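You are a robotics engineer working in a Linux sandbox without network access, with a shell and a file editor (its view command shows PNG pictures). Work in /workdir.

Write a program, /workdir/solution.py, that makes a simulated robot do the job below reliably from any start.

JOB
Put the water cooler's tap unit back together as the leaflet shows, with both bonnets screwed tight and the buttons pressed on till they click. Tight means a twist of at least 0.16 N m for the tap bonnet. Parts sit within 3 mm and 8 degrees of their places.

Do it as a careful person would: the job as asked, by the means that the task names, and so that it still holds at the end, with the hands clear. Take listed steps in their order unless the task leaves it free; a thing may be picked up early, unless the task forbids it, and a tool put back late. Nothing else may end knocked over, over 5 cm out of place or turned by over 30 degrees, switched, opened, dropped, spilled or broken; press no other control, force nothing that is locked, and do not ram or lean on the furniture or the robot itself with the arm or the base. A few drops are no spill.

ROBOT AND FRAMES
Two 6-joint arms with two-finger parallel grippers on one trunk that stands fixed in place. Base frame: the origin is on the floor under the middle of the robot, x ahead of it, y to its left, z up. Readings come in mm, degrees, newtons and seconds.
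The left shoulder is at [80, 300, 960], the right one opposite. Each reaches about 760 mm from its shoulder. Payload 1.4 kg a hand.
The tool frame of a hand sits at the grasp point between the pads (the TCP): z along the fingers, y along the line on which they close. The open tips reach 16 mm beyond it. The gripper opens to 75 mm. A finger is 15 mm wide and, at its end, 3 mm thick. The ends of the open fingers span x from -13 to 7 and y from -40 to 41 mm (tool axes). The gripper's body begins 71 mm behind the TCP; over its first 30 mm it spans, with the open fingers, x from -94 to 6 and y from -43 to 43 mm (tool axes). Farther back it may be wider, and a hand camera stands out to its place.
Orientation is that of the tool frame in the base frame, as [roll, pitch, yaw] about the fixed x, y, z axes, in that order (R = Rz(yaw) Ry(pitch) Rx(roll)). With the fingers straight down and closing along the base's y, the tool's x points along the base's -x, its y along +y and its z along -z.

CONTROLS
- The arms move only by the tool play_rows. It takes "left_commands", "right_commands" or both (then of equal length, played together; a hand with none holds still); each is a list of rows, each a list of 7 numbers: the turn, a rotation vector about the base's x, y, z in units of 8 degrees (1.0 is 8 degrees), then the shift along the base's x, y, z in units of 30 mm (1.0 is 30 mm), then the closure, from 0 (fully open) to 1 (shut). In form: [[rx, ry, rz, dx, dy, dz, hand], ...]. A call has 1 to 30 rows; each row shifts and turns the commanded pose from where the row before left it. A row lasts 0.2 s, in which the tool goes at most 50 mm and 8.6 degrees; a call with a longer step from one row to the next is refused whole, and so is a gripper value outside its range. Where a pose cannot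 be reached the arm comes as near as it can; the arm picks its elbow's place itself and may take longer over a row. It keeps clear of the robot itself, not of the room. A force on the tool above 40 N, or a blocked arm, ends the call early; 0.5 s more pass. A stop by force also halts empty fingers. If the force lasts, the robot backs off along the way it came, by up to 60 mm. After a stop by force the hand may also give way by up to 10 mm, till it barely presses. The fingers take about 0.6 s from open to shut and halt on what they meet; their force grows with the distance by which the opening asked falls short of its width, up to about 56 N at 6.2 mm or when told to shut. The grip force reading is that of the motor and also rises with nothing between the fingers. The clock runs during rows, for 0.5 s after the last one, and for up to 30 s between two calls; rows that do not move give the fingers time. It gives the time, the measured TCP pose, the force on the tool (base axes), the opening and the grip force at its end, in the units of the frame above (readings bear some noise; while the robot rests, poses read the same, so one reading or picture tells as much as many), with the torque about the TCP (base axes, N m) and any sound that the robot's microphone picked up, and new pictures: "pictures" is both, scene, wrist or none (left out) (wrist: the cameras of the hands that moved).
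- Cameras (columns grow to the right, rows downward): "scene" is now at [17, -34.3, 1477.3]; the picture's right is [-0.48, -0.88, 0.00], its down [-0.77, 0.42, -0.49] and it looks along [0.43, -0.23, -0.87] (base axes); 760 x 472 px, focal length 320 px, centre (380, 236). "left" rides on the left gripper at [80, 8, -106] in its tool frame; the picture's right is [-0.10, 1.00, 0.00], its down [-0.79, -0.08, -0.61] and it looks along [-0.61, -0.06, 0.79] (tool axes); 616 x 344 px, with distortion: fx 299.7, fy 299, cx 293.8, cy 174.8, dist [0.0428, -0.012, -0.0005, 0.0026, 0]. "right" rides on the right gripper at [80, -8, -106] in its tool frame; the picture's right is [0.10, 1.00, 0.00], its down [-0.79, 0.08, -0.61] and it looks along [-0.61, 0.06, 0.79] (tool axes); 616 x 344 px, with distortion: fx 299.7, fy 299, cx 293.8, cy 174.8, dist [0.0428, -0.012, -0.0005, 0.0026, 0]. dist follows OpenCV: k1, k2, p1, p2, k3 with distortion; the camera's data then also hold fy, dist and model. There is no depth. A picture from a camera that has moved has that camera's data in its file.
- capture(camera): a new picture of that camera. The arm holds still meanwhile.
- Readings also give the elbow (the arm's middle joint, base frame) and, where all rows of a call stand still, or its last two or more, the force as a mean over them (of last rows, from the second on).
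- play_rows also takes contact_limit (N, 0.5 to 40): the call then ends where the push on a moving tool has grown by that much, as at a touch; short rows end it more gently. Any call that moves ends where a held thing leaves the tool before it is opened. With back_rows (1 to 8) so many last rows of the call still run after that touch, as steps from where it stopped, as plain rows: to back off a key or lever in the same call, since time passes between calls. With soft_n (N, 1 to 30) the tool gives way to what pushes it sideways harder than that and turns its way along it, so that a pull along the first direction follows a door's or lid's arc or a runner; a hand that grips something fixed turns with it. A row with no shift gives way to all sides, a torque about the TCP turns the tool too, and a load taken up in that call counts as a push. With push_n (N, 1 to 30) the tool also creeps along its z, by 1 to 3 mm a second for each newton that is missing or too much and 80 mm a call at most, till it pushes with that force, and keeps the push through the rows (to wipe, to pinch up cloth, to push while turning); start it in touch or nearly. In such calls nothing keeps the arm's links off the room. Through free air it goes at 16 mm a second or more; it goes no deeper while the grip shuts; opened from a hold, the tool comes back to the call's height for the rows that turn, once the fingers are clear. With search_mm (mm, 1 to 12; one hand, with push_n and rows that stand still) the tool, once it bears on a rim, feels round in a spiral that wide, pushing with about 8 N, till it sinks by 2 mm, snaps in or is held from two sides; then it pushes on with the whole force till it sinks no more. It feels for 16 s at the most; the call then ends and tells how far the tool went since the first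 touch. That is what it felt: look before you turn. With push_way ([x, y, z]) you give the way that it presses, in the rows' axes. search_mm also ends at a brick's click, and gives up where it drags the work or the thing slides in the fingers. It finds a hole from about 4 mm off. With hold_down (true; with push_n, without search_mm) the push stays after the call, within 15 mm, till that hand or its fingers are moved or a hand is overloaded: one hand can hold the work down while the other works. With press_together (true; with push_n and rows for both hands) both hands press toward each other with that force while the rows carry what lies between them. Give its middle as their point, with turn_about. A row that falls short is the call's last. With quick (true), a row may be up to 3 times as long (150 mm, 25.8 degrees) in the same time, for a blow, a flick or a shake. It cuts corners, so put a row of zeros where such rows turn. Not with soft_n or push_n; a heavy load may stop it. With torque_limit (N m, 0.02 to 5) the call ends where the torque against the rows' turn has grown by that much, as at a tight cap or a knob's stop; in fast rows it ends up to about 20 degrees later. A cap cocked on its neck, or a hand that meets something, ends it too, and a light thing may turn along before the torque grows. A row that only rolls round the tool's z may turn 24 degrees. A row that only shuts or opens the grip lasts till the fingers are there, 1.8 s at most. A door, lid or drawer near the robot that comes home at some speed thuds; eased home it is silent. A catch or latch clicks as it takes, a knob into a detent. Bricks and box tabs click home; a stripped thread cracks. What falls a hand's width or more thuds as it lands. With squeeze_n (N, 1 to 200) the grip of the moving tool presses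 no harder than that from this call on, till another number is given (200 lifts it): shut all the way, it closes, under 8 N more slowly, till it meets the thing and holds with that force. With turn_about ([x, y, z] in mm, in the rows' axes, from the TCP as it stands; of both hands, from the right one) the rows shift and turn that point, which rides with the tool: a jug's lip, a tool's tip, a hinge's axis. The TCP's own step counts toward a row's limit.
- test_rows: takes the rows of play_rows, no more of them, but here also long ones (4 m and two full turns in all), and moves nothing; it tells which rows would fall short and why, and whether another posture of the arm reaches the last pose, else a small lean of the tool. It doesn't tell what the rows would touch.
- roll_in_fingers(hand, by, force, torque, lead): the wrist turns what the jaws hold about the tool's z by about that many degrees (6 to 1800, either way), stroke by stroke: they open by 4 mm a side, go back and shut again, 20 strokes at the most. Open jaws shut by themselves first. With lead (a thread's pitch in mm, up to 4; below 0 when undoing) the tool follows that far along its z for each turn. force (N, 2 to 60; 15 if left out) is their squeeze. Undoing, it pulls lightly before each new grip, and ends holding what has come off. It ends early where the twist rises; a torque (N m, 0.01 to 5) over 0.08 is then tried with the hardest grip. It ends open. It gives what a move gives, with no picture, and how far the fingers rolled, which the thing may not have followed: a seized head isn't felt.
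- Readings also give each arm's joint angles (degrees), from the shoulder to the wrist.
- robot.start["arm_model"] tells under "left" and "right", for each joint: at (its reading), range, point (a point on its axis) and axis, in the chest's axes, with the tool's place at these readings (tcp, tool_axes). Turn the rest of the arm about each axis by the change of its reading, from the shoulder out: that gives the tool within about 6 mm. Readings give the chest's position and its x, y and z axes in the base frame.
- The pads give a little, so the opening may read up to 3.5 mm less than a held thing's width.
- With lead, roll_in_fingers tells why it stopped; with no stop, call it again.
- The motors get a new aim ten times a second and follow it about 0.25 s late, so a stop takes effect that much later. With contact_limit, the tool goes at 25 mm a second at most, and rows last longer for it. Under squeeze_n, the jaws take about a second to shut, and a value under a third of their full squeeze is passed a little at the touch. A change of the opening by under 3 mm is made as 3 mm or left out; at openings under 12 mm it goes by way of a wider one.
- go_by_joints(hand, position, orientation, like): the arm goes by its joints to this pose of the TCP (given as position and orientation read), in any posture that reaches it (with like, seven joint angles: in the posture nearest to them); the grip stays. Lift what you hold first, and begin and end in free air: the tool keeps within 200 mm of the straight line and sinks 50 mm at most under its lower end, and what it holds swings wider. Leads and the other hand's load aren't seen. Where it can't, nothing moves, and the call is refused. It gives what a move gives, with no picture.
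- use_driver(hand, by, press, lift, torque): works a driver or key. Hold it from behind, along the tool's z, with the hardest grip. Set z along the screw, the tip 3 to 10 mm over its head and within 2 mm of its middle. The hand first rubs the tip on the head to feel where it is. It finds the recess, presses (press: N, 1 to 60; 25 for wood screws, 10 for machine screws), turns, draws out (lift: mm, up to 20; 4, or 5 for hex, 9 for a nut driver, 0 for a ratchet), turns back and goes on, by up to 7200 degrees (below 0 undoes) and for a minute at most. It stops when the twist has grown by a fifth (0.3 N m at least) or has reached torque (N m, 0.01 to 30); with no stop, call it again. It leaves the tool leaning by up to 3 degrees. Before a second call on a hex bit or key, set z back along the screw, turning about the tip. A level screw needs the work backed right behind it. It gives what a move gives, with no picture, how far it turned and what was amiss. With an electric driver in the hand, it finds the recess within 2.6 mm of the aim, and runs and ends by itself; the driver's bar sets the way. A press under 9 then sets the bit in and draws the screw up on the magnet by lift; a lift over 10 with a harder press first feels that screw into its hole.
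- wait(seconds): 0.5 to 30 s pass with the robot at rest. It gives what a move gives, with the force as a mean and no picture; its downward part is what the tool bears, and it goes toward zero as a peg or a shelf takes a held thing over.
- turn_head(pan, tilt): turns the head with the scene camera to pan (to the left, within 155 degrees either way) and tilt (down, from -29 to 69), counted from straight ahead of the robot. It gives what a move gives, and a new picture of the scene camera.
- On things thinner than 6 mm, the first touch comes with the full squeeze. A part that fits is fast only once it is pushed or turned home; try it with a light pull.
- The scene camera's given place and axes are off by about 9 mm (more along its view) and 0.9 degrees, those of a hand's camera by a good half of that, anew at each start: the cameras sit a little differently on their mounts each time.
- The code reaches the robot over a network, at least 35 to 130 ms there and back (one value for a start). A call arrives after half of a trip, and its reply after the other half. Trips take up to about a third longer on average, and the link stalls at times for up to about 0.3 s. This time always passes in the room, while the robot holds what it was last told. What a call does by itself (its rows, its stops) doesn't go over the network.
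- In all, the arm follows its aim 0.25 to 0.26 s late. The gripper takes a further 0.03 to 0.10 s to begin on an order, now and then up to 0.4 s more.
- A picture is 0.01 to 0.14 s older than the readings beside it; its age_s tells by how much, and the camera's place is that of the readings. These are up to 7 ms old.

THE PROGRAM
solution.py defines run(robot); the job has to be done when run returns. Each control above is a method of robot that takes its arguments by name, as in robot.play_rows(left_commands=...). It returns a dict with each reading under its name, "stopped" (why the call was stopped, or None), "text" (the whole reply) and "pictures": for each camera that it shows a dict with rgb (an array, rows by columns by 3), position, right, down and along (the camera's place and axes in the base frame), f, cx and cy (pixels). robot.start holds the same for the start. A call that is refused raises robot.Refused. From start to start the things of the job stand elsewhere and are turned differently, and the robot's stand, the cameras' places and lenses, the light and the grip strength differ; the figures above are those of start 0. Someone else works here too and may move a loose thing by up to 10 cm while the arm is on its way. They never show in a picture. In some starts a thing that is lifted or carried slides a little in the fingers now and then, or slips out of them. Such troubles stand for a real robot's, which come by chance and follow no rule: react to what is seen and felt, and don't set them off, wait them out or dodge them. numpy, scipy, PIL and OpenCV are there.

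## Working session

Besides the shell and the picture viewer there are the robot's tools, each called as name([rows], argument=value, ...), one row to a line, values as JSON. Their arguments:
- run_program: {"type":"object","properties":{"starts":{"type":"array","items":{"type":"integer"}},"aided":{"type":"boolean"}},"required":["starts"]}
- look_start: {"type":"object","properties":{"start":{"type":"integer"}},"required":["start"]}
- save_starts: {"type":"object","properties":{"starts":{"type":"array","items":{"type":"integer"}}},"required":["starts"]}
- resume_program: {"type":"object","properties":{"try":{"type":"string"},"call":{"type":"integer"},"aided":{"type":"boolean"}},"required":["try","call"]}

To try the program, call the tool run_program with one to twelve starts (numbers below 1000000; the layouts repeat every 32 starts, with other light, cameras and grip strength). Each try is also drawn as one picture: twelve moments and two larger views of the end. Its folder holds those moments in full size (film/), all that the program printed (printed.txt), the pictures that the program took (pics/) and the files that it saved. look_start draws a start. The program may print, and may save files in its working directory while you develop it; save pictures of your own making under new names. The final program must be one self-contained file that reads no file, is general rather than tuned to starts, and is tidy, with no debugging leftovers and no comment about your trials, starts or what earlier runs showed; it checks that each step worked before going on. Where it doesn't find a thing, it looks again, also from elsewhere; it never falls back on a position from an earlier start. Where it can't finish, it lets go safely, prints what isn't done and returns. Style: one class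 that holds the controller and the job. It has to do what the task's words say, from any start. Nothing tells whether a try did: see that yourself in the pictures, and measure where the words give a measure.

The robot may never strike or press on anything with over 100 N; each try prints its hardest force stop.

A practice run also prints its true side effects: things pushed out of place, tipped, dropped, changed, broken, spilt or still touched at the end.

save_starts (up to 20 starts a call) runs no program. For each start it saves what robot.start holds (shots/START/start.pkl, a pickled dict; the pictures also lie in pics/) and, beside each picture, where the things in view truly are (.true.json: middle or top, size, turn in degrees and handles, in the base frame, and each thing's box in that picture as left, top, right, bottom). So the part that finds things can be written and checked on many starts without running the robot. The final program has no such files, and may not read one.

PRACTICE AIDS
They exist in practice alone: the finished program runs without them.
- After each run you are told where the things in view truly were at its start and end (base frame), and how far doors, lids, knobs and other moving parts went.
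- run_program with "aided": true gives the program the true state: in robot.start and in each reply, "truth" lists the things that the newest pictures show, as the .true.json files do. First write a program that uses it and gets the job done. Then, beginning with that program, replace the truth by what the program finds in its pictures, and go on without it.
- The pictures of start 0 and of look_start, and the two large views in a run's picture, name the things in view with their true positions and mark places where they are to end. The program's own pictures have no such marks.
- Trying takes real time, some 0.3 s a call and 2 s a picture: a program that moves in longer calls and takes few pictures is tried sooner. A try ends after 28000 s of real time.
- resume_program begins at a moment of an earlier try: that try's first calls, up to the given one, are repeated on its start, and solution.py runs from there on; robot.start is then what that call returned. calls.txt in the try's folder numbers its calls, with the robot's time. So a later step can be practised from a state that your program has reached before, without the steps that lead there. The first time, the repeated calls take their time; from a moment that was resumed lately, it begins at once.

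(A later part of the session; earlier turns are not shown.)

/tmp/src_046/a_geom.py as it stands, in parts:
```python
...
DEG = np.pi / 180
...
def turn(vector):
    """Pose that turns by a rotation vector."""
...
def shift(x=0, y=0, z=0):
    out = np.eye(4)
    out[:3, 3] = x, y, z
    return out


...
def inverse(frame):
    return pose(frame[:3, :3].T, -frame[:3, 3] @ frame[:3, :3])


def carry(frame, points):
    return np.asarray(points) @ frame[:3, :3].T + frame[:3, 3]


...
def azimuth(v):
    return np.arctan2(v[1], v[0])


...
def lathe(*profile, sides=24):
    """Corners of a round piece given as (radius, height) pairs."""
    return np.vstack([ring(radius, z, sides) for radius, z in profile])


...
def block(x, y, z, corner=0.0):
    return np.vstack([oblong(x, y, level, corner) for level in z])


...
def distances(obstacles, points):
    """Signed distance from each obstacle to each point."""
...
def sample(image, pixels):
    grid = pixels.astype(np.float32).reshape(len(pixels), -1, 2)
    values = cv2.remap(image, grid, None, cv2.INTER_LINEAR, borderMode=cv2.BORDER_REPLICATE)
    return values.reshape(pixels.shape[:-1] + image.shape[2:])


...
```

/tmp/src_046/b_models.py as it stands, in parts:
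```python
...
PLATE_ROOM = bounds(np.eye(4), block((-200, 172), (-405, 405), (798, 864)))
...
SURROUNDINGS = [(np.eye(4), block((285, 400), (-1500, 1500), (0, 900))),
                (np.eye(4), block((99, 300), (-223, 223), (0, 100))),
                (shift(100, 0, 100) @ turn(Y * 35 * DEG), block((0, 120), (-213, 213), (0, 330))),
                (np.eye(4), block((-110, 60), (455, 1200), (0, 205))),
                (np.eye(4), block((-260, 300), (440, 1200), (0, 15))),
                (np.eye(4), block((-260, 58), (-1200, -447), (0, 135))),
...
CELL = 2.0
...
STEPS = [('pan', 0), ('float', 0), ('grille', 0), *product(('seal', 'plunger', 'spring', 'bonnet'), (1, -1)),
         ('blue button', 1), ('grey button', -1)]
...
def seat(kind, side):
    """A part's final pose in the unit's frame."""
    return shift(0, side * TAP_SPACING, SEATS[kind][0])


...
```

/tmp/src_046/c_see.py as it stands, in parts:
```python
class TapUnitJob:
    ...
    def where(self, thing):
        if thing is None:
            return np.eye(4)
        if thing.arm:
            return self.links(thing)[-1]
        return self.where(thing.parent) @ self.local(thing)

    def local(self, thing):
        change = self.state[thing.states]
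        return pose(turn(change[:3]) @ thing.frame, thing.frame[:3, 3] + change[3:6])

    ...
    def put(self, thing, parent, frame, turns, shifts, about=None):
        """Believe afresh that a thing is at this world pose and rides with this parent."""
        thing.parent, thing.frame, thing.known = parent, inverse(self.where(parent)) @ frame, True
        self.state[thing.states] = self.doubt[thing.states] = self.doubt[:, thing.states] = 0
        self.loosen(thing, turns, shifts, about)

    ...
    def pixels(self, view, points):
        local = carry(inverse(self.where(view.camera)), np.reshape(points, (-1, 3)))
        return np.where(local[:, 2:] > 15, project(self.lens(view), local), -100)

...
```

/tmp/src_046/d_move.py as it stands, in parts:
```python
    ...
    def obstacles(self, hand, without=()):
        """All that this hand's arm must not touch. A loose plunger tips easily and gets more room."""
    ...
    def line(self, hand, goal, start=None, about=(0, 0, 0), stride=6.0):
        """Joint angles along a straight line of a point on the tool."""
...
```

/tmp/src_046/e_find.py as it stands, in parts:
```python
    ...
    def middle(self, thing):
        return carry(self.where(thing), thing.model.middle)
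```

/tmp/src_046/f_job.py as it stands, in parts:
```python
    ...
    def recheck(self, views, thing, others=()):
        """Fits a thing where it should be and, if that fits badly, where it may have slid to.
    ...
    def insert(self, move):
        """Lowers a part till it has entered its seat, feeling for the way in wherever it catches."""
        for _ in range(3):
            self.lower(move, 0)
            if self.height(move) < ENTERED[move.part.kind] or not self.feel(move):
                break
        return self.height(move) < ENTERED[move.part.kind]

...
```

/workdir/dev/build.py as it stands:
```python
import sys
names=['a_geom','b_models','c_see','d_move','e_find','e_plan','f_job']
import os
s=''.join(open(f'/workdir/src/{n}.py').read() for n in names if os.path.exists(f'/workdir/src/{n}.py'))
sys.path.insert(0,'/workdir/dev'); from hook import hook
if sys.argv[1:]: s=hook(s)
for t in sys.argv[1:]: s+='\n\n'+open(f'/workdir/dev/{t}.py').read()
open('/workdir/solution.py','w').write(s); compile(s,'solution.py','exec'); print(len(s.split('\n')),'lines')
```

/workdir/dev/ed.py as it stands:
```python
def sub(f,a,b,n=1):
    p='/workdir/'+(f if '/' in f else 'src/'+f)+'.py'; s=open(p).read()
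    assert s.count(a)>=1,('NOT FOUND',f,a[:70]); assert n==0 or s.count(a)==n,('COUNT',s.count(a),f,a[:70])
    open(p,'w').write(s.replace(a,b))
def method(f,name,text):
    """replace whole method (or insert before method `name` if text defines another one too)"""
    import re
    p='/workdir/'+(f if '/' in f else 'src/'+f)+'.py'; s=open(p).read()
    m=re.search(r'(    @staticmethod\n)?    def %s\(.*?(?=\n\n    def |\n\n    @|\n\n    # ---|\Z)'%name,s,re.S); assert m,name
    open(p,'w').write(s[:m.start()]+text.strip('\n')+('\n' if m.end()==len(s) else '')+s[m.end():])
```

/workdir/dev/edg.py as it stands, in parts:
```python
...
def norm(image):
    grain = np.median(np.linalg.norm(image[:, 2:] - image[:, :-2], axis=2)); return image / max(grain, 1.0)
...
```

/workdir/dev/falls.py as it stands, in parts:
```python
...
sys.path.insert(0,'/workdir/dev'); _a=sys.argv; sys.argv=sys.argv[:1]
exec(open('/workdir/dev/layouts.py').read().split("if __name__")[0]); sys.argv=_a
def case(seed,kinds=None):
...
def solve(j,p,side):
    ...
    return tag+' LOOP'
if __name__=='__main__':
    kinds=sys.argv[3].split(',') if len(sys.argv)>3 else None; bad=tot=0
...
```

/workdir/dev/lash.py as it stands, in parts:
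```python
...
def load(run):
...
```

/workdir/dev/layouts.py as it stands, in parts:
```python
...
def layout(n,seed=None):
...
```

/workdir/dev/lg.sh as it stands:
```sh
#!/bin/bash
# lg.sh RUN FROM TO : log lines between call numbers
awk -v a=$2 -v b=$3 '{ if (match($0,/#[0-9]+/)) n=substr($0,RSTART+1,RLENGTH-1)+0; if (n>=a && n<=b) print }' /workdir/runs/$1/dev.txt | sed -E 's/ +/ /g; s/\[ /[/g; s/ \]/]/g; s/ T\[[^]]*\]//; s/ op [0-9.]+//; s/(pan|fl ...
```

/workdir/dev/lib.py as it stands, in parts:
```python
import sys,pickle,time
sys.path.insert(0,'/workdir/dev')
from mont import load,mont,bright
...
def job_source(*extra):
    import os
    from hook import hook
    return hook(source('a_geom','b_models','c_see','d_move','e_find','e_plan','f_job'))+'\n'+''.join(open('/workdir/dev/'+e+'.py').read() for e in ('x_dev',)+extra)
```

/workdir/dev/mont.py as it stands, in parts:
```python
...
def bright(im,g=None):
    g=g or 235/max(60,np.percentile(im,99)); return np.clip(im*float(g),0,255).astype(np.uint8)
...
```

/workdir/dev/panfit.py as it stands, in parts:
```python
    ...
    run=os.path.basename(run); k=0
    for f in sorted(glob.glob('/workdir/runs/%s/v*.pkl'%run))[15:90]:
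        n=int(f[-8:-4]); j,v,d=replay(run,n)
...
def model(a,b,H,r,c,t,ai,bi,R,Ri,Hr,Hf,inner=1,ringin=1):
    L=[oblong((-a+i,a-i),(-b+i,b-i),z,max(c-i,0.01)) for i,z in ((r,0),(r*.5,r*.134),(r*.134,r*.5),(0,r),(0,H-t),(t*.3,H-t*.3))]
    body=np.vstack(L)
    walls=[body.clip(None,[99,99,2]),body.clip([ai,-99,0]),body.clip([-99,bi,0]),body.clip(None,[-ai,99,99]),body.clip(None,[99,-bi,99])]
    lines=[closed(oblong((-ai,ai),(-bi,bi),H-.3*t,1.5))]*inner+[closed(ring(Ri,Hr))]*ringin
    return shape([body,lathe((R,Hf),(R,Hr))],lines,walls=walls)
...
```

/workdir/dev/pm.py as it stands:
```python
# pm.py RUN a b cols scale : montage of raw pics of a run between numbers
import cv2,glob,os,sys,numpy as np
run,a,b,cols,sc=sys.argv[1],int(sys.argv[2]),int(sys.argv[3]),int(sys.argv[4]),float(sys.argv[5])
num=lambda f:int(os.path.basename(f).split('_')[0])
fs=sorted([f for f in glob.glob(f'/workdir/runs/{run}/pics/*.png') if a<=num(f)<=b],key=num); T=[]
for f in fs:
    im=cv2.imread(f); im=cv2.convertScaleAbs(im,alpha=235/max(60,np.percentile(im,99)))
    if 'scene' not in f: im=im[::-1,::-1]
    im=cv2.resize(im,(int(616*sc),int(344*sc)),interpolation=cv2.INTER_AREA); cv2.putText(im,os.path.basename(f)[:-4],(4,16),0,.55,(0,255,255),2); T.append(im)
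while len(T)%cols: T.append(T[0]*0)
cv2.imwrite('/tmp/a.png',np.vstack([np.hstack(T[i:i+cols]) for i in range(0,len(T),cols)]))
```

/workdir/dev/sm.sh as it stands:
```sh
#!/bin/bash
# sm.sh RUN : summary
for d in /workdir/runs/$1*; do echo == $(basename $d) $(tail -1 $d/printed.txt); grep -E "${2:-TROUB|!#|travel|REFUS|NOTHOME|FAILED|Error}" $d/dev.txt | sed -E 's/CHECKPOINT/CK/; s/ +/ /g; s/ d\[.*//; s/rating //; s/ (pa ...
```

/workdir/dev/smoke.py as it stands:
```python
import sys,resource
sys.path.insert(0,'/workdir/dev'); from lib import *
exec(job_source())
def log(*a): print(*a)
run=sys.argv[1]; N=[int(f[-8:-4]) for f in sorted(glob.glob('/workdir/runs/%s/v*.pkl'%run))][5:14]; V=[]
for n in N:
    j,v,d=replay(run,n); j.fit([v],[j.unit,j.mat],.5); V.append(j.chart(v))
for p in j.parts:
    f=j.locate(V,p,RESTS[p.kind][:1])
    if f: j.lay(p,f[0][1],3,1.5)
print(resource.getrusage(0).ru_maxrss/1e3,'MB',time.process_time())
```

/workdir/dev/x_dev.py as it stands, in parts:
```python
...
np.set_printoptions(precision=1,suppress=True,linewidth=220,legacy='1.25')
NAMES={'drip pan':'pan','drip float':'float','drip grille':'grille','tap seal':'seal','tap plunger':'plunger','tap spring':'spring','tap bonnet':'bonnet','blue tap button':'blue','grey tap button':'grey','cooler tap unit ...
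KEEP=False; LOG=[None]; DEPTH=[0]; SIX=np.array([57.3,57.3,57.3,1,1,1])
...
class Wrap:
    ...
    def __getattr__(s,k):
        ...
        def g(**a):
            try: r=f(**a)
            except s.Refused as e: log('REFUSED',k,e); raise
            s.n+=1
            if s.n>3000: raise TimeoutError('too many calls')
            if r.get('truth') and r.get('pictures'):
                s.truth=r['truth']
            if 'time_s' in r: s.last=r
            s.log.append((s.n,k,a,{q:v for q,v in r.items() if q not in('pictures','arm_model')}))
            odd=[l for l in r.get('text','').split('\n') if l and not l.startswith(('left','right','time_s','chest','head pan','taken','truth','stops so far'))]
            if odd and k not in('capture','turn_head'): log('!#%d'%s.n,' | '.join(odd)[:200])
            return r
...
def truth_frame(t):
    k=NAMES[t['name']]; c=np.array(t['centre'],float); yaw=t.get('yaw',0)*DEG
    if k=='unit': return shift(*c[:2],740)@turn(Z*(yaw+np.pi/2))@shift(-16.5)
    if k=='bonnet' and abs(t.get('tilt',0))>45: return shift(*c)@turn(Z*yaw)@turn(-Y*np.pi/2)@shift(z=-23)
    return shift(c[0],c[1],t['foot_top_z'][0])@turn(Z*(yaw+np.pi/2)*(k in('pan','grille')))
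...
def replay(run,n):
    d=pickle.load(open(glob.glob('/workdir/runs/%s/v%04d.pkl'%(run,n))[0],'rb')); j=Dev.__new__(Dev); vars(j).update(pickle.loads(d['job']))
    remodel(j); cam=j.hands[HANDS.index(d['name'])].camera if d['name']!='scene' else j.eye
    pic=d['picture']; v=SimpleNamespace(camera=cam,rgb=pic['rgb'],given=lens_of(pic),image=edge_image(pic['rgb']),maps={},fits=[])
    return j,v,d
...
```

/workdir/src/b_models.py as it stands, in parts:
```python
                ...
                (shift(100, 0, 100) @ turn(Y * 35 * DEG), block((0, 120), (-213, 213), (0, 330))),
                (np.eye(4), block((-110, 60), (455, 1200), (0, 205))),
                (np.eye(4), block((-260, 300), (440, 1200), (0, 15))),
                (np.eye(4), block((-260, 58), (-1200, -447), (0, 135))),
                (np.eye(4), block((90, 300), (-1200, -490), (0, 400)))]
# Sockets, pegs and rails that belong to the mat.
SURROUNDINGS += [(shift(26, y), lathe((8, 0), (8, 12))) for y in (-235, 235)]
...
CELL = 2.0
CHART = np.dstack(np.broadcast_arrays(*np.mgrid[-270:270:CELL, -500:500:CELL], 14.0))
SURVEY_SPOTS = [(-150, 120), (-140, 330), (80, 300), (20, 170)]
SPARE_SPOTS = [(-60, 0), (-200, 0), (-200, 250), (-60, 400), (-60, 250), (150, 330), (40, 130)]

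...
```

```bash
cd /workdir && export OMP_NUM_THREADS=1 OPENBLAS_NUM_THREADS=1; cat > dev/surr.py <<'EOF'
import sys,re; sys.path.insert(0,'/workdir/dev')
from lib import *
exec(job_source())
def log(*a): pass
run=sys.argv[1]; T=[]
for f in sorted(glob.glob('/workdir/runs/%s/v*.pkl'%run))[1:22]:
    n=int(f[-8:-4]); j,v,d=replay(run,n)
    if d['name']=='scene': break
j.recheck([v],j.unit,[j.mat]); sc=2.2
im=cv2.resize(bright(v.rgb),None,fx=sc,fy=sc,interpolation=cv2.INTER_CUBIC); M=j.where(j.mat)
top=sample(bright(v.rgb),j.pixels(v,carry(M,np.dstack(np.broadcast_arrays(*np.mgrid[330:-300:-1,760:-912:-1],0.)))).reshape(630,1672,2)).copy()
for x in range(-300,331,50): cv2.line(top,(0,330-x),(1672,330-x),(255,255,0),1) if x%100==0 else 0; cv2.putText(top,str(x),(0,330-x),0,.45,(255,0,0),1)
for y in range(-900,761,100): cv2.line(top,(760-y,0),(760-y,630),(255,255,0),1); cv2.putText(top,str(y),(760-y,12),0,.45,(255,0,0),1)
for F,C in SURROUNDINGS[1:]:
    h=ConvexHull(C); P=carry(M@F,C)
    for a in range(len(C)):
        for b in range(a):
            if (np.abs(C[a]-C[b])>1e-6).sum()==1:
                Q=j.pixels(v,np.linspace(P[a],P[b],60)); Q=Q[(Q[:,0]>-50)&(Q[:,0]<900)&(Q[:,1]>-50)]
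                cv2.polylines(im,[((Q+.5)*sc).astype(np.int32)],False,(255,0,255),1,cv2.LINE_AA)
cv2.imwrite('/tmp/a.png',np.vstack([im[150:800],top])[...,::-1])
EOF
rm -f /tmp/a.png; python3 dev/surr.py 045_start62
```

```text
(no output)
```

View /tmp/a.png

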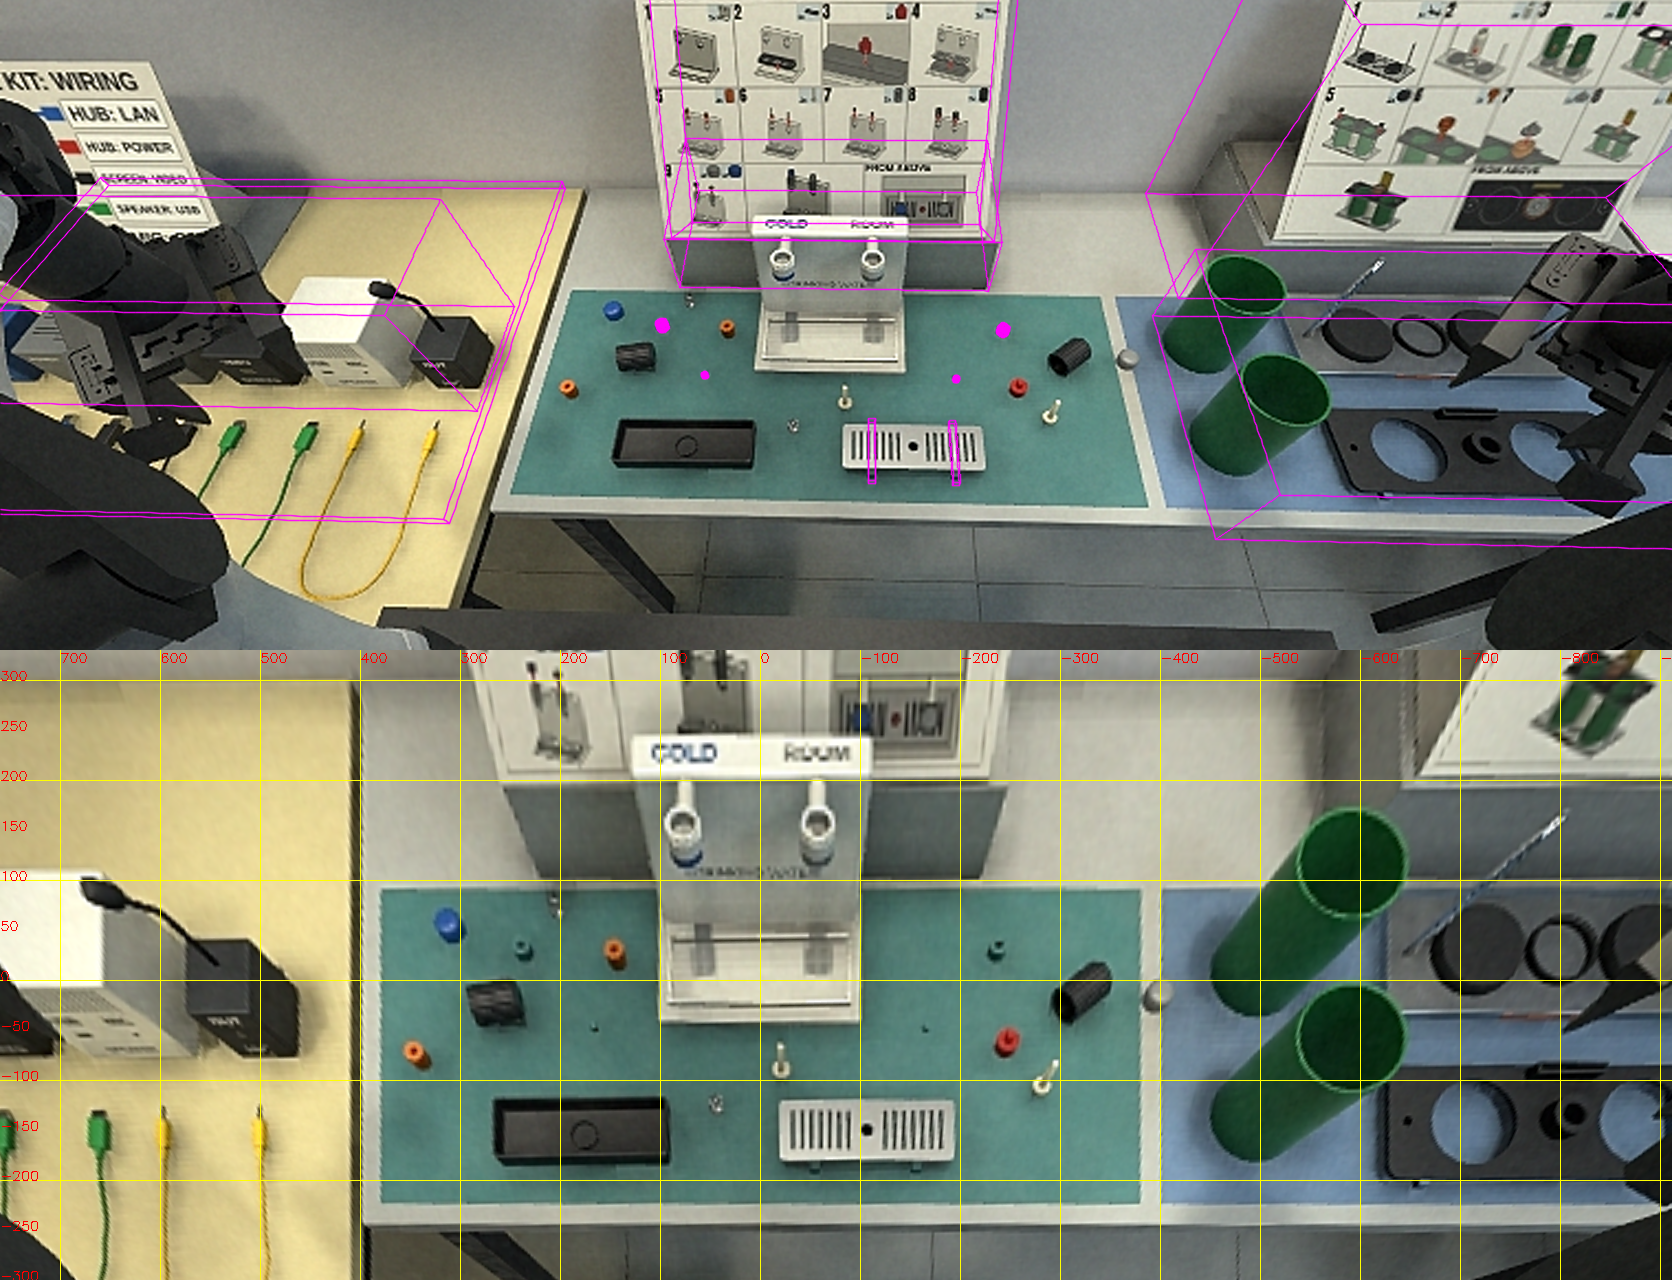

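```bash
cd /workdir && export OMP_NUM_THREADS=1 OPENBLAS_NUM_THREADS=1; cat > dev/moves.py <<'EOF'
import sys,re,glob,pickle,os,numpy as np
np.set_printoptions(precision=0,suppress=True)
nr=0
for d in sorted(glob.glob('/workdir/runs/0[2-9]*')):
    if not os.path.exists(d+'/log.pkl') or not os.path.exists(d+'/dev.txt'): continue
    T=open(d+'/dev.txt').read(); L=pickle.load(open(d+'/log.pkl','rb')); full='INSTALLED grey' in T; nr+=full
    TR=[(n,r['truth']) for n,k,a,r in L if r.get('truth')]
    U=[t['centre'] for n,tr in TR for t in tr if t['name']=='cooler tap unit']
    if not U: continue
    O=np.array(U[0][:2])-[16.5,0]
    for m in re.finditer(r'TROUBLE #(\d+) the ([a-z ]+) has moved',T):
        n=int(m[1]); key=m[2].split()[0]
        sel=lambda tr:[t for t in tr if key in t['name'] and t['centre'][2]<800]
        before=[];after=[]
        for k,tr in TR:
            for t in sel(tr):
                pile=before if k<n-2 else after if k<n+60 else []
                c=np.array(t['centre'][:2])-O
                if pile is before: before[:]=[b for b in before if np.linalg.norm(b[0]-c)>3]+[(c,k,t['yaw'],t.get('tilt'))]
                elif not any(np.linalg.norm(b[0]-c)<3 for b in pile): pile.append((c,k,t['yaw'],t.get('tilt')))
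        new=[a for a in after if not any(np.linalg.norm(a[0]-b[0])<3 for b in before)]
        old=[b for b in before if not any(np.linalg.norm(a[0]-b[0])<3 for a in after)]
        if new and old:
            b=max(old,key=lambda b:b[1]); a=new[0]
            print(os.path.basename(d)[:3]+os.path.basename(d)[9:],'F' if full else '',key,b[0],'->',a[0],'d %.0f'%np.linalg.norm(a[0]-b[0]),'yaw %.0f'%((a[2]-b[2]+180)%360-180),'tilt',b[3],a[3])
print(nr,'full runs')
EOF
timeout 550 python3 dev/moves.py
```

```text
02631 F float [-188. -244.] -> [-224. -299.] d 65 yaw -2 tilt 0 0
03164  plunger [-68. 227.] -> [-232.  663.] d 466 yaw -45 tilt 99 98
03166 F spring [-46. 281.] -> [-68. 199.] d 85 yaw 2 tilt 0 0
03166 F spring [-46. 281.] -> [-70. 200.] d 85 yaw 3 tilt 0 1
03277  pan [-164.  273.] -> [-164.  282.] d 9 yaw -2 tilt 0 0
03389  grille [-158. -105.] -> [-162. -114.] d 10 yaw -8 tilt 0 2
034102 F pan [-150.  136.] -> [-0. -2.] d 203 yaw -3 tilt 5 13
034102 F pan [-150.  136.] -> [-0. -2.] d 203 yaw -3 tilt 5 13
034102 F pan [-2.  0.] -> [-142.  135.] d 194 yaw 4 tilt 14 0
034102 F pan [-2.  0.] -> [-142.  131.] d 192 yaw 5 tilt 14 5
034105 F float [-174. -305.] -> [-8. -3.] d 345 yaw 52 tilt 0 13
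03812 F pan [-140.  122.] -> [-100.   60.] d 74 yaw 0 tilt 0 1
03812 F pan [-140.  122.] -> [-100.   60.] d 74 yaw 0 tilt 0 1
03814 F seal [  32. -193.] -> [ -32. -214.] d 66 yaw -31 tilt 0 0
03816 F bonnet [ 44. 186.] -> [-36. 176.] d 82 yaw -12 tilt 90 91
03816 F bonnet [ 44. 186.] -> [-36. 176.] d 82 yaw -12 tilt 90 91
04019 F seal [-112.  281.] -> [-142. -394.] d 676 yaw 150 tilt 0 142
04019 F seal [-112.  281.] -> [-142. -394.] d 676 yaw 150 tilt 0 142
04019 F blue [ 18. 161.] -> [ 12. 172.] d 13 yaw -3 tilt 0 1
04120  pan [-122.  131.] -> [-190.  157.] d 73 yaw 3 tilt 0 1
04189  pan [-170.  130.] -> [-164.  187.] d 57 yaw 0 tilt 0 1
04249 F bonnet [-22. 205.] -> [-12. 211.] d 12 yaw 90 tilt 90 90
04427  grille [-160. -105.] -> [-108.  201.] d 310 yaw -22 tilt 0 0
04427  bonnet [166. 327.] -> [-142.  120.] d 372 yaw -55 tilt 87 92
04427  bonnet [-132.  114.] -> [-116.  114.] d 16 yaw -5 tilt 90 90
04427  bonnet [-108.  131.] -> [-112.  118.] d 14 yaw 2 tilt 89 89
04451  spring [   4. -356.] -> [  10. -361.] d 8 yaw 68 tilt 39 90
04454 F seal [-136.    8.] -> [-92. -66.] d 86 yaw -11 tilt 1 0
04454 F seal [-130.   11.] -> [-98. -59.] d 77 yaw -9 tilt 0 1
04461 F blue [ -94. -237.] -> [ -98. -240.] d 5 yaw -1 tilt 93 89
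04583 F pan [-130.  212.] -> [-150.  234.] d 30 yaw 0 tilt 2 0
04583 F pan [-130.  212.] -> [-150.  234.] d 30 yaw 0 tilt 2 0
04583 F blue [ 18. 161.] -> [ 56. 149.] d 41 yaw -14 tilt 0 0
33 full runs
```

```bash
cd /workdir && export OMP_NUM_THREADS=1 OPENBLAS_NUM_THREADS=1; python3 - <<'EOF'
import sys,re; sys.path.insert(0,'dev')
from ed import *
sub('b_models',"""                (np.eye(4), block((-110, 60), (455, 1200), (0, 205))),
                (np.eye(4), block((-260, 300), (440, 1200), (0, 15))),
                (np.eye(4), block((-260, 58), (-1200, -447), (0, 135))),
                (np.eye(4), block((90, 300), (-1200, -490), (0, 400)))]
""","""                (np.eye(4), block((-110, 30), (458, 1200), (0, 205))),
                (np.eye(4), block((-420, -110), (488, 1200), (0, 15))),
                (np.eye(4), block((30, 300), (600, 1200), (0, 400))),
                (np.eye(4), block((-230, 100), (-1200, -595), (0, 175))),
                (np.eye(4), block((92, 300), (-1200, -550), (0, 400)))]
SURROUNDINGS += [(shift(x, -495), lathe((48, 0), (48, 132))) for x in (-136, 8)]
""")
sub('b_models',"-500:500:CELL","-560:560:CELL")
sub('b_models',"(150, 330), (40, 130)]","(150, 330), (40, 130),\n               (110, 470), (-190, 440)]")
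EOF
cat > dev/mover.py <<'EOF'
"""offline coverage of parts moved by someone: mover.py FROM TO"""
import sys
sys.path.insert(0,'/workdir/dev'); _a=sys.argv; sys.argv=sys.argv[:1]
exec(open('/workdir/dev/falls.py').read().split("if __name__")[0]); sys.argv=_a
def moved(seed):
    R=np.random.default_rng(seed); n=int(R.integers(32)); j=layout(n,seed); i=int(R.integers(len(STEPS)))
    for name,side in STEPS[:i]:
        P=[p for p in j.parts if p.name==name and p.known and p.parent is j.mat]
        if P: j.put(P[0],j.unit,j.where(j.unit)@seat(P[0].kind,side),0,0)
    name,side=STEPS[i]; P=[p for p in j.parts if p.name==name and p.known and p.parent is j.mat]
    if not P: return None
    p=P[int(R.integers(len(P)))]; W=j.where(p); c=j.middle(p); O=j.obstacles(j.hands[0],[p])[1:]
    for _ in range(200):
        a=R.uniform(0,6.28); F=shift(*c+R.uniform(40,95)*np.array([np.cos(a),np.sin(a),0]))@turn(Z*R.uniform(-.5,.5)*(p.model.radius<50))@shift(*-c)@W
        S=carry(F,j.skins[p.kind]); xy=carry(inverse(j.where(j.mat))@F,p.model.middle)[:2]
        if xy[0]>-228 and xy[1]<390 and distances(O[np.arange(len(O))!=1],S).min()>2 and distances(PLATE_ROOM[None],S).min()>0: break
    else: return None
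    j.put(p,j.mat,F,0,0); return j,p,side,'L%d %s at %s yaw %.0f'%(n,name,xy.round(),azimuth(F[:3,2])/DEG)
if __name__=='__main__':
    bad=tot=0
    for seed in (range(int(sys.argv[1]),int(sys.argv[2])) if sys.argv[2]!='-' else map(int,sys.argv[1].split(','))):
        c=moved(seed)
        if not c: continue
        t=time.process_time(); r=solve(*c[:3]); tot+=1; bad+=r[-1]!='S'
        if r[-1]!='S' or 'L' in r or '(' in r or sys.argv[2]=='-': print(seed,c[3],r,'%.0fs'%(time.process_time()-t),flush=True)
    print(bad,'of',tot)
EOF
timeout 570 python3 dev/mover.py 0 200
```

```text
Traceback (most recent call last):
  File "/workdir/dev/mover.py", line 4, in <module>
    exec(open('/workdir/dev/falls.py').read().split("if __name__")[0]); sys.argv=_a
    ~~~~^^^^^^^^^^^^^^^^^^^^^^^^^^^^^^^^^^^^^^^^^^^^^^^^^^^^^^^^^^^^^^
  File "<string>", line 4
    exec(open('/workdir/dev/layouts.py').read().split("
                                                      ^
SyntaxError: unterminated string literal (detected at line 4)
```

```bash
cd /workdir && export OMP_NUM_THREADS=1 OPENBLAS_NUM_THREADS=1; sed -i "4s/.*/_b=_a; exec(open('\/workdir\/dev\/falls.py').read().rsplit('if __name__',1)[0]); sys.argv=_b/" dev/mover.py; timeout 570 python3 dev/mover.py 0 220
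```

```text
32 L28 grille at [-199. -180.] yaw 0  NONE 3s
65 L5 pan at [-216.  117.] yaw 0  NONE 17s
117 L4 blue button at [199. 298.] yaw 0  NONE 9s
164 L17 pan at [-212.  167.] yaw 0 L(7)D11S 22s
173 L26 pan at [-220.  180.] yaw 0 LD16S 12s
3 of 216
```

```bash
cd /workdir && export OMP_NUM_THREADS=1 OPENBLAS_NUM_THREADS=1; cat > dev/tubecase.py <<'EOF'
import sys
sys.path.insert(0,'/workdir/dev'); _c=sys.argv
exec(open('/workdir/dev/mover.py').read().rsplit('if __name__',1)[0])
j=layout(9,9)
for name,side in STEPS[:10]:
    P=[p for p in j.parts if p.name==name and p.known and p.parent is j.mat]
    if P: p=max(P,key=lambda p:j.middle(p)[1]); j.put(p,j.unit,j.where(j.unit)@seat(p.kind,side),0,0)
p=[p for p in j.parts if p.name=='bonnet' and p.parent is j.mat][0]
j.put(p,j.mat,truth_frame(dict(name='tap bonnet',centre=[561,-536,757.3],yaw=-138,tilt=90)),0,0)
print(distances(j.obstacles(j.hands[0],[p])[1:],carry(j.where(p),j.skins['bonnet'])).min())
t=time.process_time(); print(solve(j,p,-1),time.process_time()-t)
bad=tot=0
for seed in range(1000,3500):
    c=moved(seed) if time.process_time()<520 else None
    if not c or j.local(c[1]) is None: continue
    if (inverse(c[0].where(c[0].mat))@c[0].where(c[1]))[1,3]>-400: continue
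    r=solve(*c[:3]); tot+=1; bad+=r[-1]!='S'; print(seed,c[3],r,flush=True)
print(bad,tot,seed)
EOF
timeout 570 python3 dev/tubecase.py
```

```text
-7.6086602940346495
GS 4.988762328
1144 L14 bonnet at [-113. -411.] yaw 16 S
1166 L1 grey button at [ -53. -403.] yaw 0 S
1302 L15 plunger at [ -33. -404.] yaw 0 S
1326 L4 spring at [ -38. -406.] yaw 0 S
1373 L7 float at [ -58. -431.] yaw 0 S
1388 L20 float at [ -12. -433.] yaw 0 S
1407 L21 spring at [ -38. -401.] yaw 0 S
1475 L16 seal at [ -52. -447.] yaw 0 S
1534 L29 float at [  89. -417.] yaw 0 S
1587 L24 bonnet at [-149. -409.] yaw 126 D22S
1627 L18 spring at [ -79. -503.] yaw 0  NONE
1915 L30 grey button at [ -60. -414.] yaw 0 S
1967 L21 grey button at [ -59. -464.] yaw 0 GS
1976 L16 bonnet at [  74. -433.] yaw 1 D24S
2061 L7 float at [-108. -433.] yaw 0 S
2072 L21 seal at [-178. -406.] yaw 0 S
2077 L29 grey button at [-225. -431.] yaw 0 S
2149 L7 float at [ -33. -403.] yaw 0 S
2368 L13 bonnet at [ 149. -480.] yaw -95 D9S
2434 L10 seal at [ -98. -419.] yaw 0 S
2436 L26 plunger at [ -63. -402.] yaw 0 S
2578 L31 seal at [  24. -434.] yaw 0 S
2804 L13 bonnet at [  78. -468.] yaw -103 D26S
2807 L26 plunger at [ -37. -404.] yaw 0 S
2835 L5 grey button at [  80. -435.] yaw 0 S
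2856 L1 grey button at [-152. -400.] yaw 0 S
2919 L29 float at [ 122. -410.] yaw 0 S
3060 L5 grey button at [ -57. -412.] yaw 0 S
3062 L10 bonnet at [-152. -420.] yaw 174 D22S
3066 L29 float at [  -3. -413.] yaw 0 S
3068 L29 float at [  -4. -435.] yaw 0 D0S
3219 L6 bonnet at [ 105. -405.] yaw -8 D7S
3239 L16 bonnet at [  58. -438.] yaw -15 GD8S
3263 L20 float at [-129. -409.] yaw 0 S
3275 L7 float at [ -38. -446.] yaw 0 S
3323 L15 plunger at [  -5. -412.] yaw 0 S
3449 L16 bonnet at [ 145. -403.] yaw 1 D10S
3461 L29 grey button at [-227. -433.] yaw 0 S
1 38 3499
```

```bash
cd /workdir && export OMP_NUM_THREADS=1 OPENBLAS_NUM_THREADS=1; sed -i 's/s.n>3000/s.n>2400/' dev/x_dev.py; python3 dev/build.py x_dev x_run; timeout 500 python3 dev/smoke.py 031_start71 | tail -2
```

```text
2436 lines
locate 9 spring [(2.0, [308.0, 2.0, 749.0]), (0.5, [162.0, 369.0, 749.0])]
351.176 MB 10.397810347
```

run_program(starts=[329,326], aided=true)

```text
start 329: the program ran to its end; ended at 2061 s after 1250 calls; force stops 0; side effects: none; picture: runs/047_start329/film.png
truly, at the start (base frame, mm): tap seal middle [392.0, -22.0, 751.0], turned 1.0 degrees; tap plunger middle [420.0, 182.0, 766.0], turned 74.0 degrees; tap spring middle [402.0, -132.0, 748.0], turned -6.0 degrees; tap plunger middle [489.0, -212.0, 766.0], turned 90.0 degrees; tap spring middle [438.0, -210.0, 748.0], turned 172.0 degrees; drip pan middle [324.0, 103.0, 752.0], turned -89.0 degrees; drip float middle [293.0, -325.0, 752.0], turned 18.0 degrees; drip grille middle [335.0, -174.0, 755.0], turned -90.0 degrees; tap bonnet middle [544.0, 89.0, 757.0], turned -120.0 degrees; blue tap button middle [413.0, 126.0, 748.0], turned 166.0 degrees; tap bonnet middle [523.0, -463.0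, 757.0], turned -101.0 degrees; grey tap button middle [402.0, -282.0, 748.0], turned -82.0 degrees; yellow plug middle [339.0, 427.0, 745.0], turned -90.0 degrees; cooler tap unit middle [510.0, -70.0, 829.0], turned -90.0 degrees; yellow lead middle [218.0, 475.0, 743.0]; yellow plug middle [339.0, 523.0, 745.0], turned -90.0 degrees
truly, at the end (base frame, mm): tap plunger middle [491.0, -122.0, 943.0], turned 45.0 degrees; tap plunger middle [489.0, -18.0, 943.0], turned 100.0 degrees; drip pan middle [489.0, -71.0, 764.0], turned -89.0 degrees; drip grille middle [489.0, -71.0, 775.0], turned 91.0 degrees; tap bonnet middle [491.0, -122.0, 932.0], turned -149.0 degrees; blue tap button middle [489.0, -18.0, 970.0], turned 147.0 degrees; tap bonnet middle [489.0, -18.0, 932.0], turned -146.0 degrees; grey tap button middle [491.0, -122.0, 970.0], turned -51.0 degrees; cup tube middle [358.0, -565.0, 805.0], turned -90.0 degrees; yellow plug middle [339.0, 523.0, 745.0], turned -90.0 degrees; yellow plug middle [339.0, 427.0, 745.0], turned -90.0 degrees; yellow lead middle [218.0, 475.0, 743.0]; green plug middle [336.0, 587.0, 745.0], turned -90.0 degrees; cup tube middle [502.0, -565.0, 805.0], turned -90.0 degrees
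Trouble: the seal has moved
Trouble: the seal has moved
Trouble: the bonnet has moved
The tap unit is assembled.
calls 1250 cpu 161

start 326: the program ran to its end; ended at 2055 s after 1258 calls; force stops 0; side effects: none; picture: runs/047_start326/film.png
truly, at the start (base frame, mm): tap seal middle [419.0, 449.0, 751.0], turned 126.0 degrees; tap plunger middle [396.0, -31.0, 766.0], turned 8.0 degrees; tap spring middle [508.0, 282.0, 748.0], turned 95.0 degrees; tap seal middle [433.0, -202.0, 751.0], turned 85.0 degrees; tap plunger middle [346.0, 97.0, 766.0], turned -3.0 degrees; tap spring middle [394.0, 126.0, 748.0], turned 162.0 degrees; drip pan middle [326.0, 262.0, 752.0], turned -84.0 degrees; drip float middle [487.0, -82.0, 752.0], turned -180.0 degrees; drip grille middle [335.0, -25.0, 755.0], turned -90.0 degrees; tap bonnet middle [552.0, 392.0, 757.0], turned 17.0 degrees; blue tap button middle [464.0, 369.0, 748.0], turned -101.0 degrees; tap bonnet middle [567.0, -251.0, 757.0], turned -171.0 degrees; grey tap button middle [439.0, -143.0, 748.0], turned 79.0 degrees; cup tube middle [358.0, -415.0, 805.0], turned -90.0 degrees; cup tube middle [502.0, -415.0, 805.0], turned -90.0 degrees; cooler tap unit middle [510.0, 80.0, 829.0], turned -90.0 degrees
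truly, at the end (base frame, mm): drip pan middle [488.0, 80.0, 764.0], turned -88.0 degrees; drip grille middle [488.0, 80.0, 775.0], turned -88.0 degrees; tap bonnet middle [491.0, 28.0, 932.0], turned -125.0 degrees; blue tap button middle [487.0, 132.0, 970.0], turned -128.0 degrees; tap bonnet middle [487.0, 132.0, 932.0], turned -126.0 degrees; grey tap button middle [491.0, 28.0, 970.0], turned 100.0 degrees; cup tube middle [358.0, -415.0, 805.0], turned -90.0 degrees; yellow plug middle [339.0, 577.0, 745.0], turned -90.0 degrees; cup tube middle [502.0, -415.0, 805.0], turned -90.0 degrees; yellow lead middle [218.0, 625.0, 743.0]; yellow plug middle [339.0, 673.0, 745.0], turned -90.0 degrees; top plate middle [345.0, -700.0, 761.0], turned -90.0 degrees; green plug middle [337.0, 737.0, 745.0], turned -90.0 degrees; cup collector base middle [510.0, -700.0, 824.0], turned -90.0 degrees
Trouble: the hand did not reach the bonnet
The tap unit is assembled.
calls 1258 cpu 145
```

```bash
cd /workdir; ls runs/046_start326/pics | grep scene.png | sort -n | tr '\n' ' '; bash dev/sm.sh 047 'TROUB|locate [0-9]* (seal|bonnet)|confirm' | cut -c1-140; cat runs/046_start326/pics/004_scene.json | head -c 600
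```

```text
000_scene.png 004_scene.png 040_scene.png 614_scene.png 642_scene.png 663_scene.png 688_scene.png == 047_start326 calls 1258 cpu 145
 locate 9 seal [(1.8, [433.0, -204.0, 751.0]), (0.6, [481.0, -86.0, 751.0])]
 locate 9 seal [(1.3, [416.0, 448.0, 751.0]), (0.6, [481.0, -86.0, 751.0])]
 confirm True ['0.99', '0.99', '0.99'] seal@mat [-75.2 369.1 0. ] ax[0. 0.] y0.0
 locate 10 bonnet [(1.9, [549.0, 391.0, 757.0]), (1.8, [565.0, -252.0, 757.0])]
 confirm True ['0.99', '0.99', '0.98', '0.98', '0.62', '0.62'] bonnet@mat [ 80.4 318.4 17.4] ax[-54.9 -16.6] y
 locate 11 bonnet [(1.8, [565.0, -252.0, 757.0])]
 confirm True ['0.87', '0.87', '0.87', '0.86', '0.64', '0.45'] bonnet@mat [ 50.9 -333.9 17.4] ax[56.6 9. ] y30
 confirm True ['0.84', '0.84', '0.82'] grey button@mat [ -54.9 -222.5 -0. ] ax[0. 0.] y-0.0
 TROUBLE #614 the hand did not reach the bonnet
== 047_start329 calls 1250 cpu 161
 locate 9 seal [(3.1, [549.0, -278.0, 751.0]), (2.7, [392.0, -22.0, 751.0])]
 locate 9 seal [(2.7, [392.0, -22.0, 751.0]), (0.9, [419.0, 183.0, 751.0])]
 locate 9 bonnet [(2.2, [524.0, -464.0, 757.0]), (1.6, [544.0, 88.0, 757.0])]
 confirm True ['0.86', '0.86', '0.86', '0.85', '0.71', '0.43'] bonnet@mat [ 26. -416.1 17.4] ax[10.7 56.3] y60
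 locate 10 bonnet [(1.6, [544.0, 88.0, 757.0])]
 confirm True ['0.83', '0.83', '0.82', '0.82', '0.71', '0.67'] bonnet@mat [ 39.1 139.1 17.4] ax[28.2 49.9] y60
 TROUBLE #276 the seal has moved
 TROUBLE #280 the seal has moved
 locate 4 seal [(3.1, [552.0, -195.0, 751.0])]
 confirm True ['0.91', '0.91', '0.91', '0.81', '0.78', '0.78'] seal@mat [ 58.9 -123.7 -0. ] ax[0. 0.] y0.1
 TROUBLE #858 the bonnet has moved
 locate 4 bonnet [(2.2, [545.0, 88.0, 757.0]), (0.7, [520.0, 48.0, 757.0])]
 confirm True ['0.86', '0.86', '0.85', '0.68', '0.48', '0.47'] bonnet@mat [ 40.5 137.9 17.4] ax[28.4 49.8] y60
{"position": [29.7, 0.0, 1481.1], "right": [0.0007, -1.0, 0.0], "down": [-0.8485, -0.0006, -0.5292], "along": [0.5292, 0.0004, -0.8485], "f": 381.0, "cx": 380.0, "cy": 236.0, "age_s": 0.029}
```

```bash
cd /workdir && bash dev/lg.sh 047_start329 850 885 170;  rm -f /tmp/a.png; python3 dev/pm.py 046_start326 596 712 6 0.5; python3 -c "
import cv2; print(cv2.imread('/tmp/a.png').shape)"
```

```text
 #851 R un93 bo99 @unit [-0. 51.9 169.1] ax[0. 0.1] y-0.0 d[0.6 -0.1 0.1] t0
 INSTALLED bonnet 1
 CHECKPOINT bonnet-1 call 852 t 1360.8 cpu 111
 PLAN bonnet None left grasp 22 lean 0 rating 18.2 to [-163. 80. 17.4] [1. 0. 0.] 1s
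 > take #854
 #858 L un70 un71 bo42 bo52 bo53 bo40 UNSEEN @mat [40.6 138.4 17.4] ax[28.1 49.9] y60.2 d[-0.2 -0. 0.4] t90
 TROUBLE #858 the bonnet has moved
 > hunt #858
 locate 4 bonnet [(2.2, [545.0, 88.0, 757.0]), (0.7, [520.0, 48.0, 757.0])]
 confirm True ['0.86', '0.86', '0.85', '0.68', '0.48', '0.47'] @mat [40.5 137.9 17.4] ax[28.4 49.8] y60.1 d[-0.2 -0.6 0.4] t90
 PLAN bonnet None left grasp 22 lean 0 rating 13.5 to [-156.3 63.7 17.4] [0.7 0.7 0.] 4s
 > take #871
 #875 L un68 un67 bo50 bo50 bo52 bo44 @mat [40.6 137.9 17.4] ax[28.5 49.7] y60.1 d[-0.1 -0.7 0.4] t90
 settle 2 [-0. -0.1 0.5 0.6 0.4 0.6] 
 #879 L un62 un64 bo51 bo65 bo67 bo61 @mat [32.4 141.7 17.4] ax[28.5 49.7] y60.1 d[-8.3 3.1 0.4] t90
 settle 1 [-0.1 0.5 -0.3 -1.2 0.7 -0.9] 
 #882 L un72 un74 bo35 bo36 bo38 bo40 UNSEEN @mat [32.4 141.7 17.4] ax[28.5 49.7] y60.1 d[-8.3 3.1 0.4] t90
 settle 2 [-0. 1. 0. -0.3 0.1 0.7] 
(1204, 1848, 3)
```

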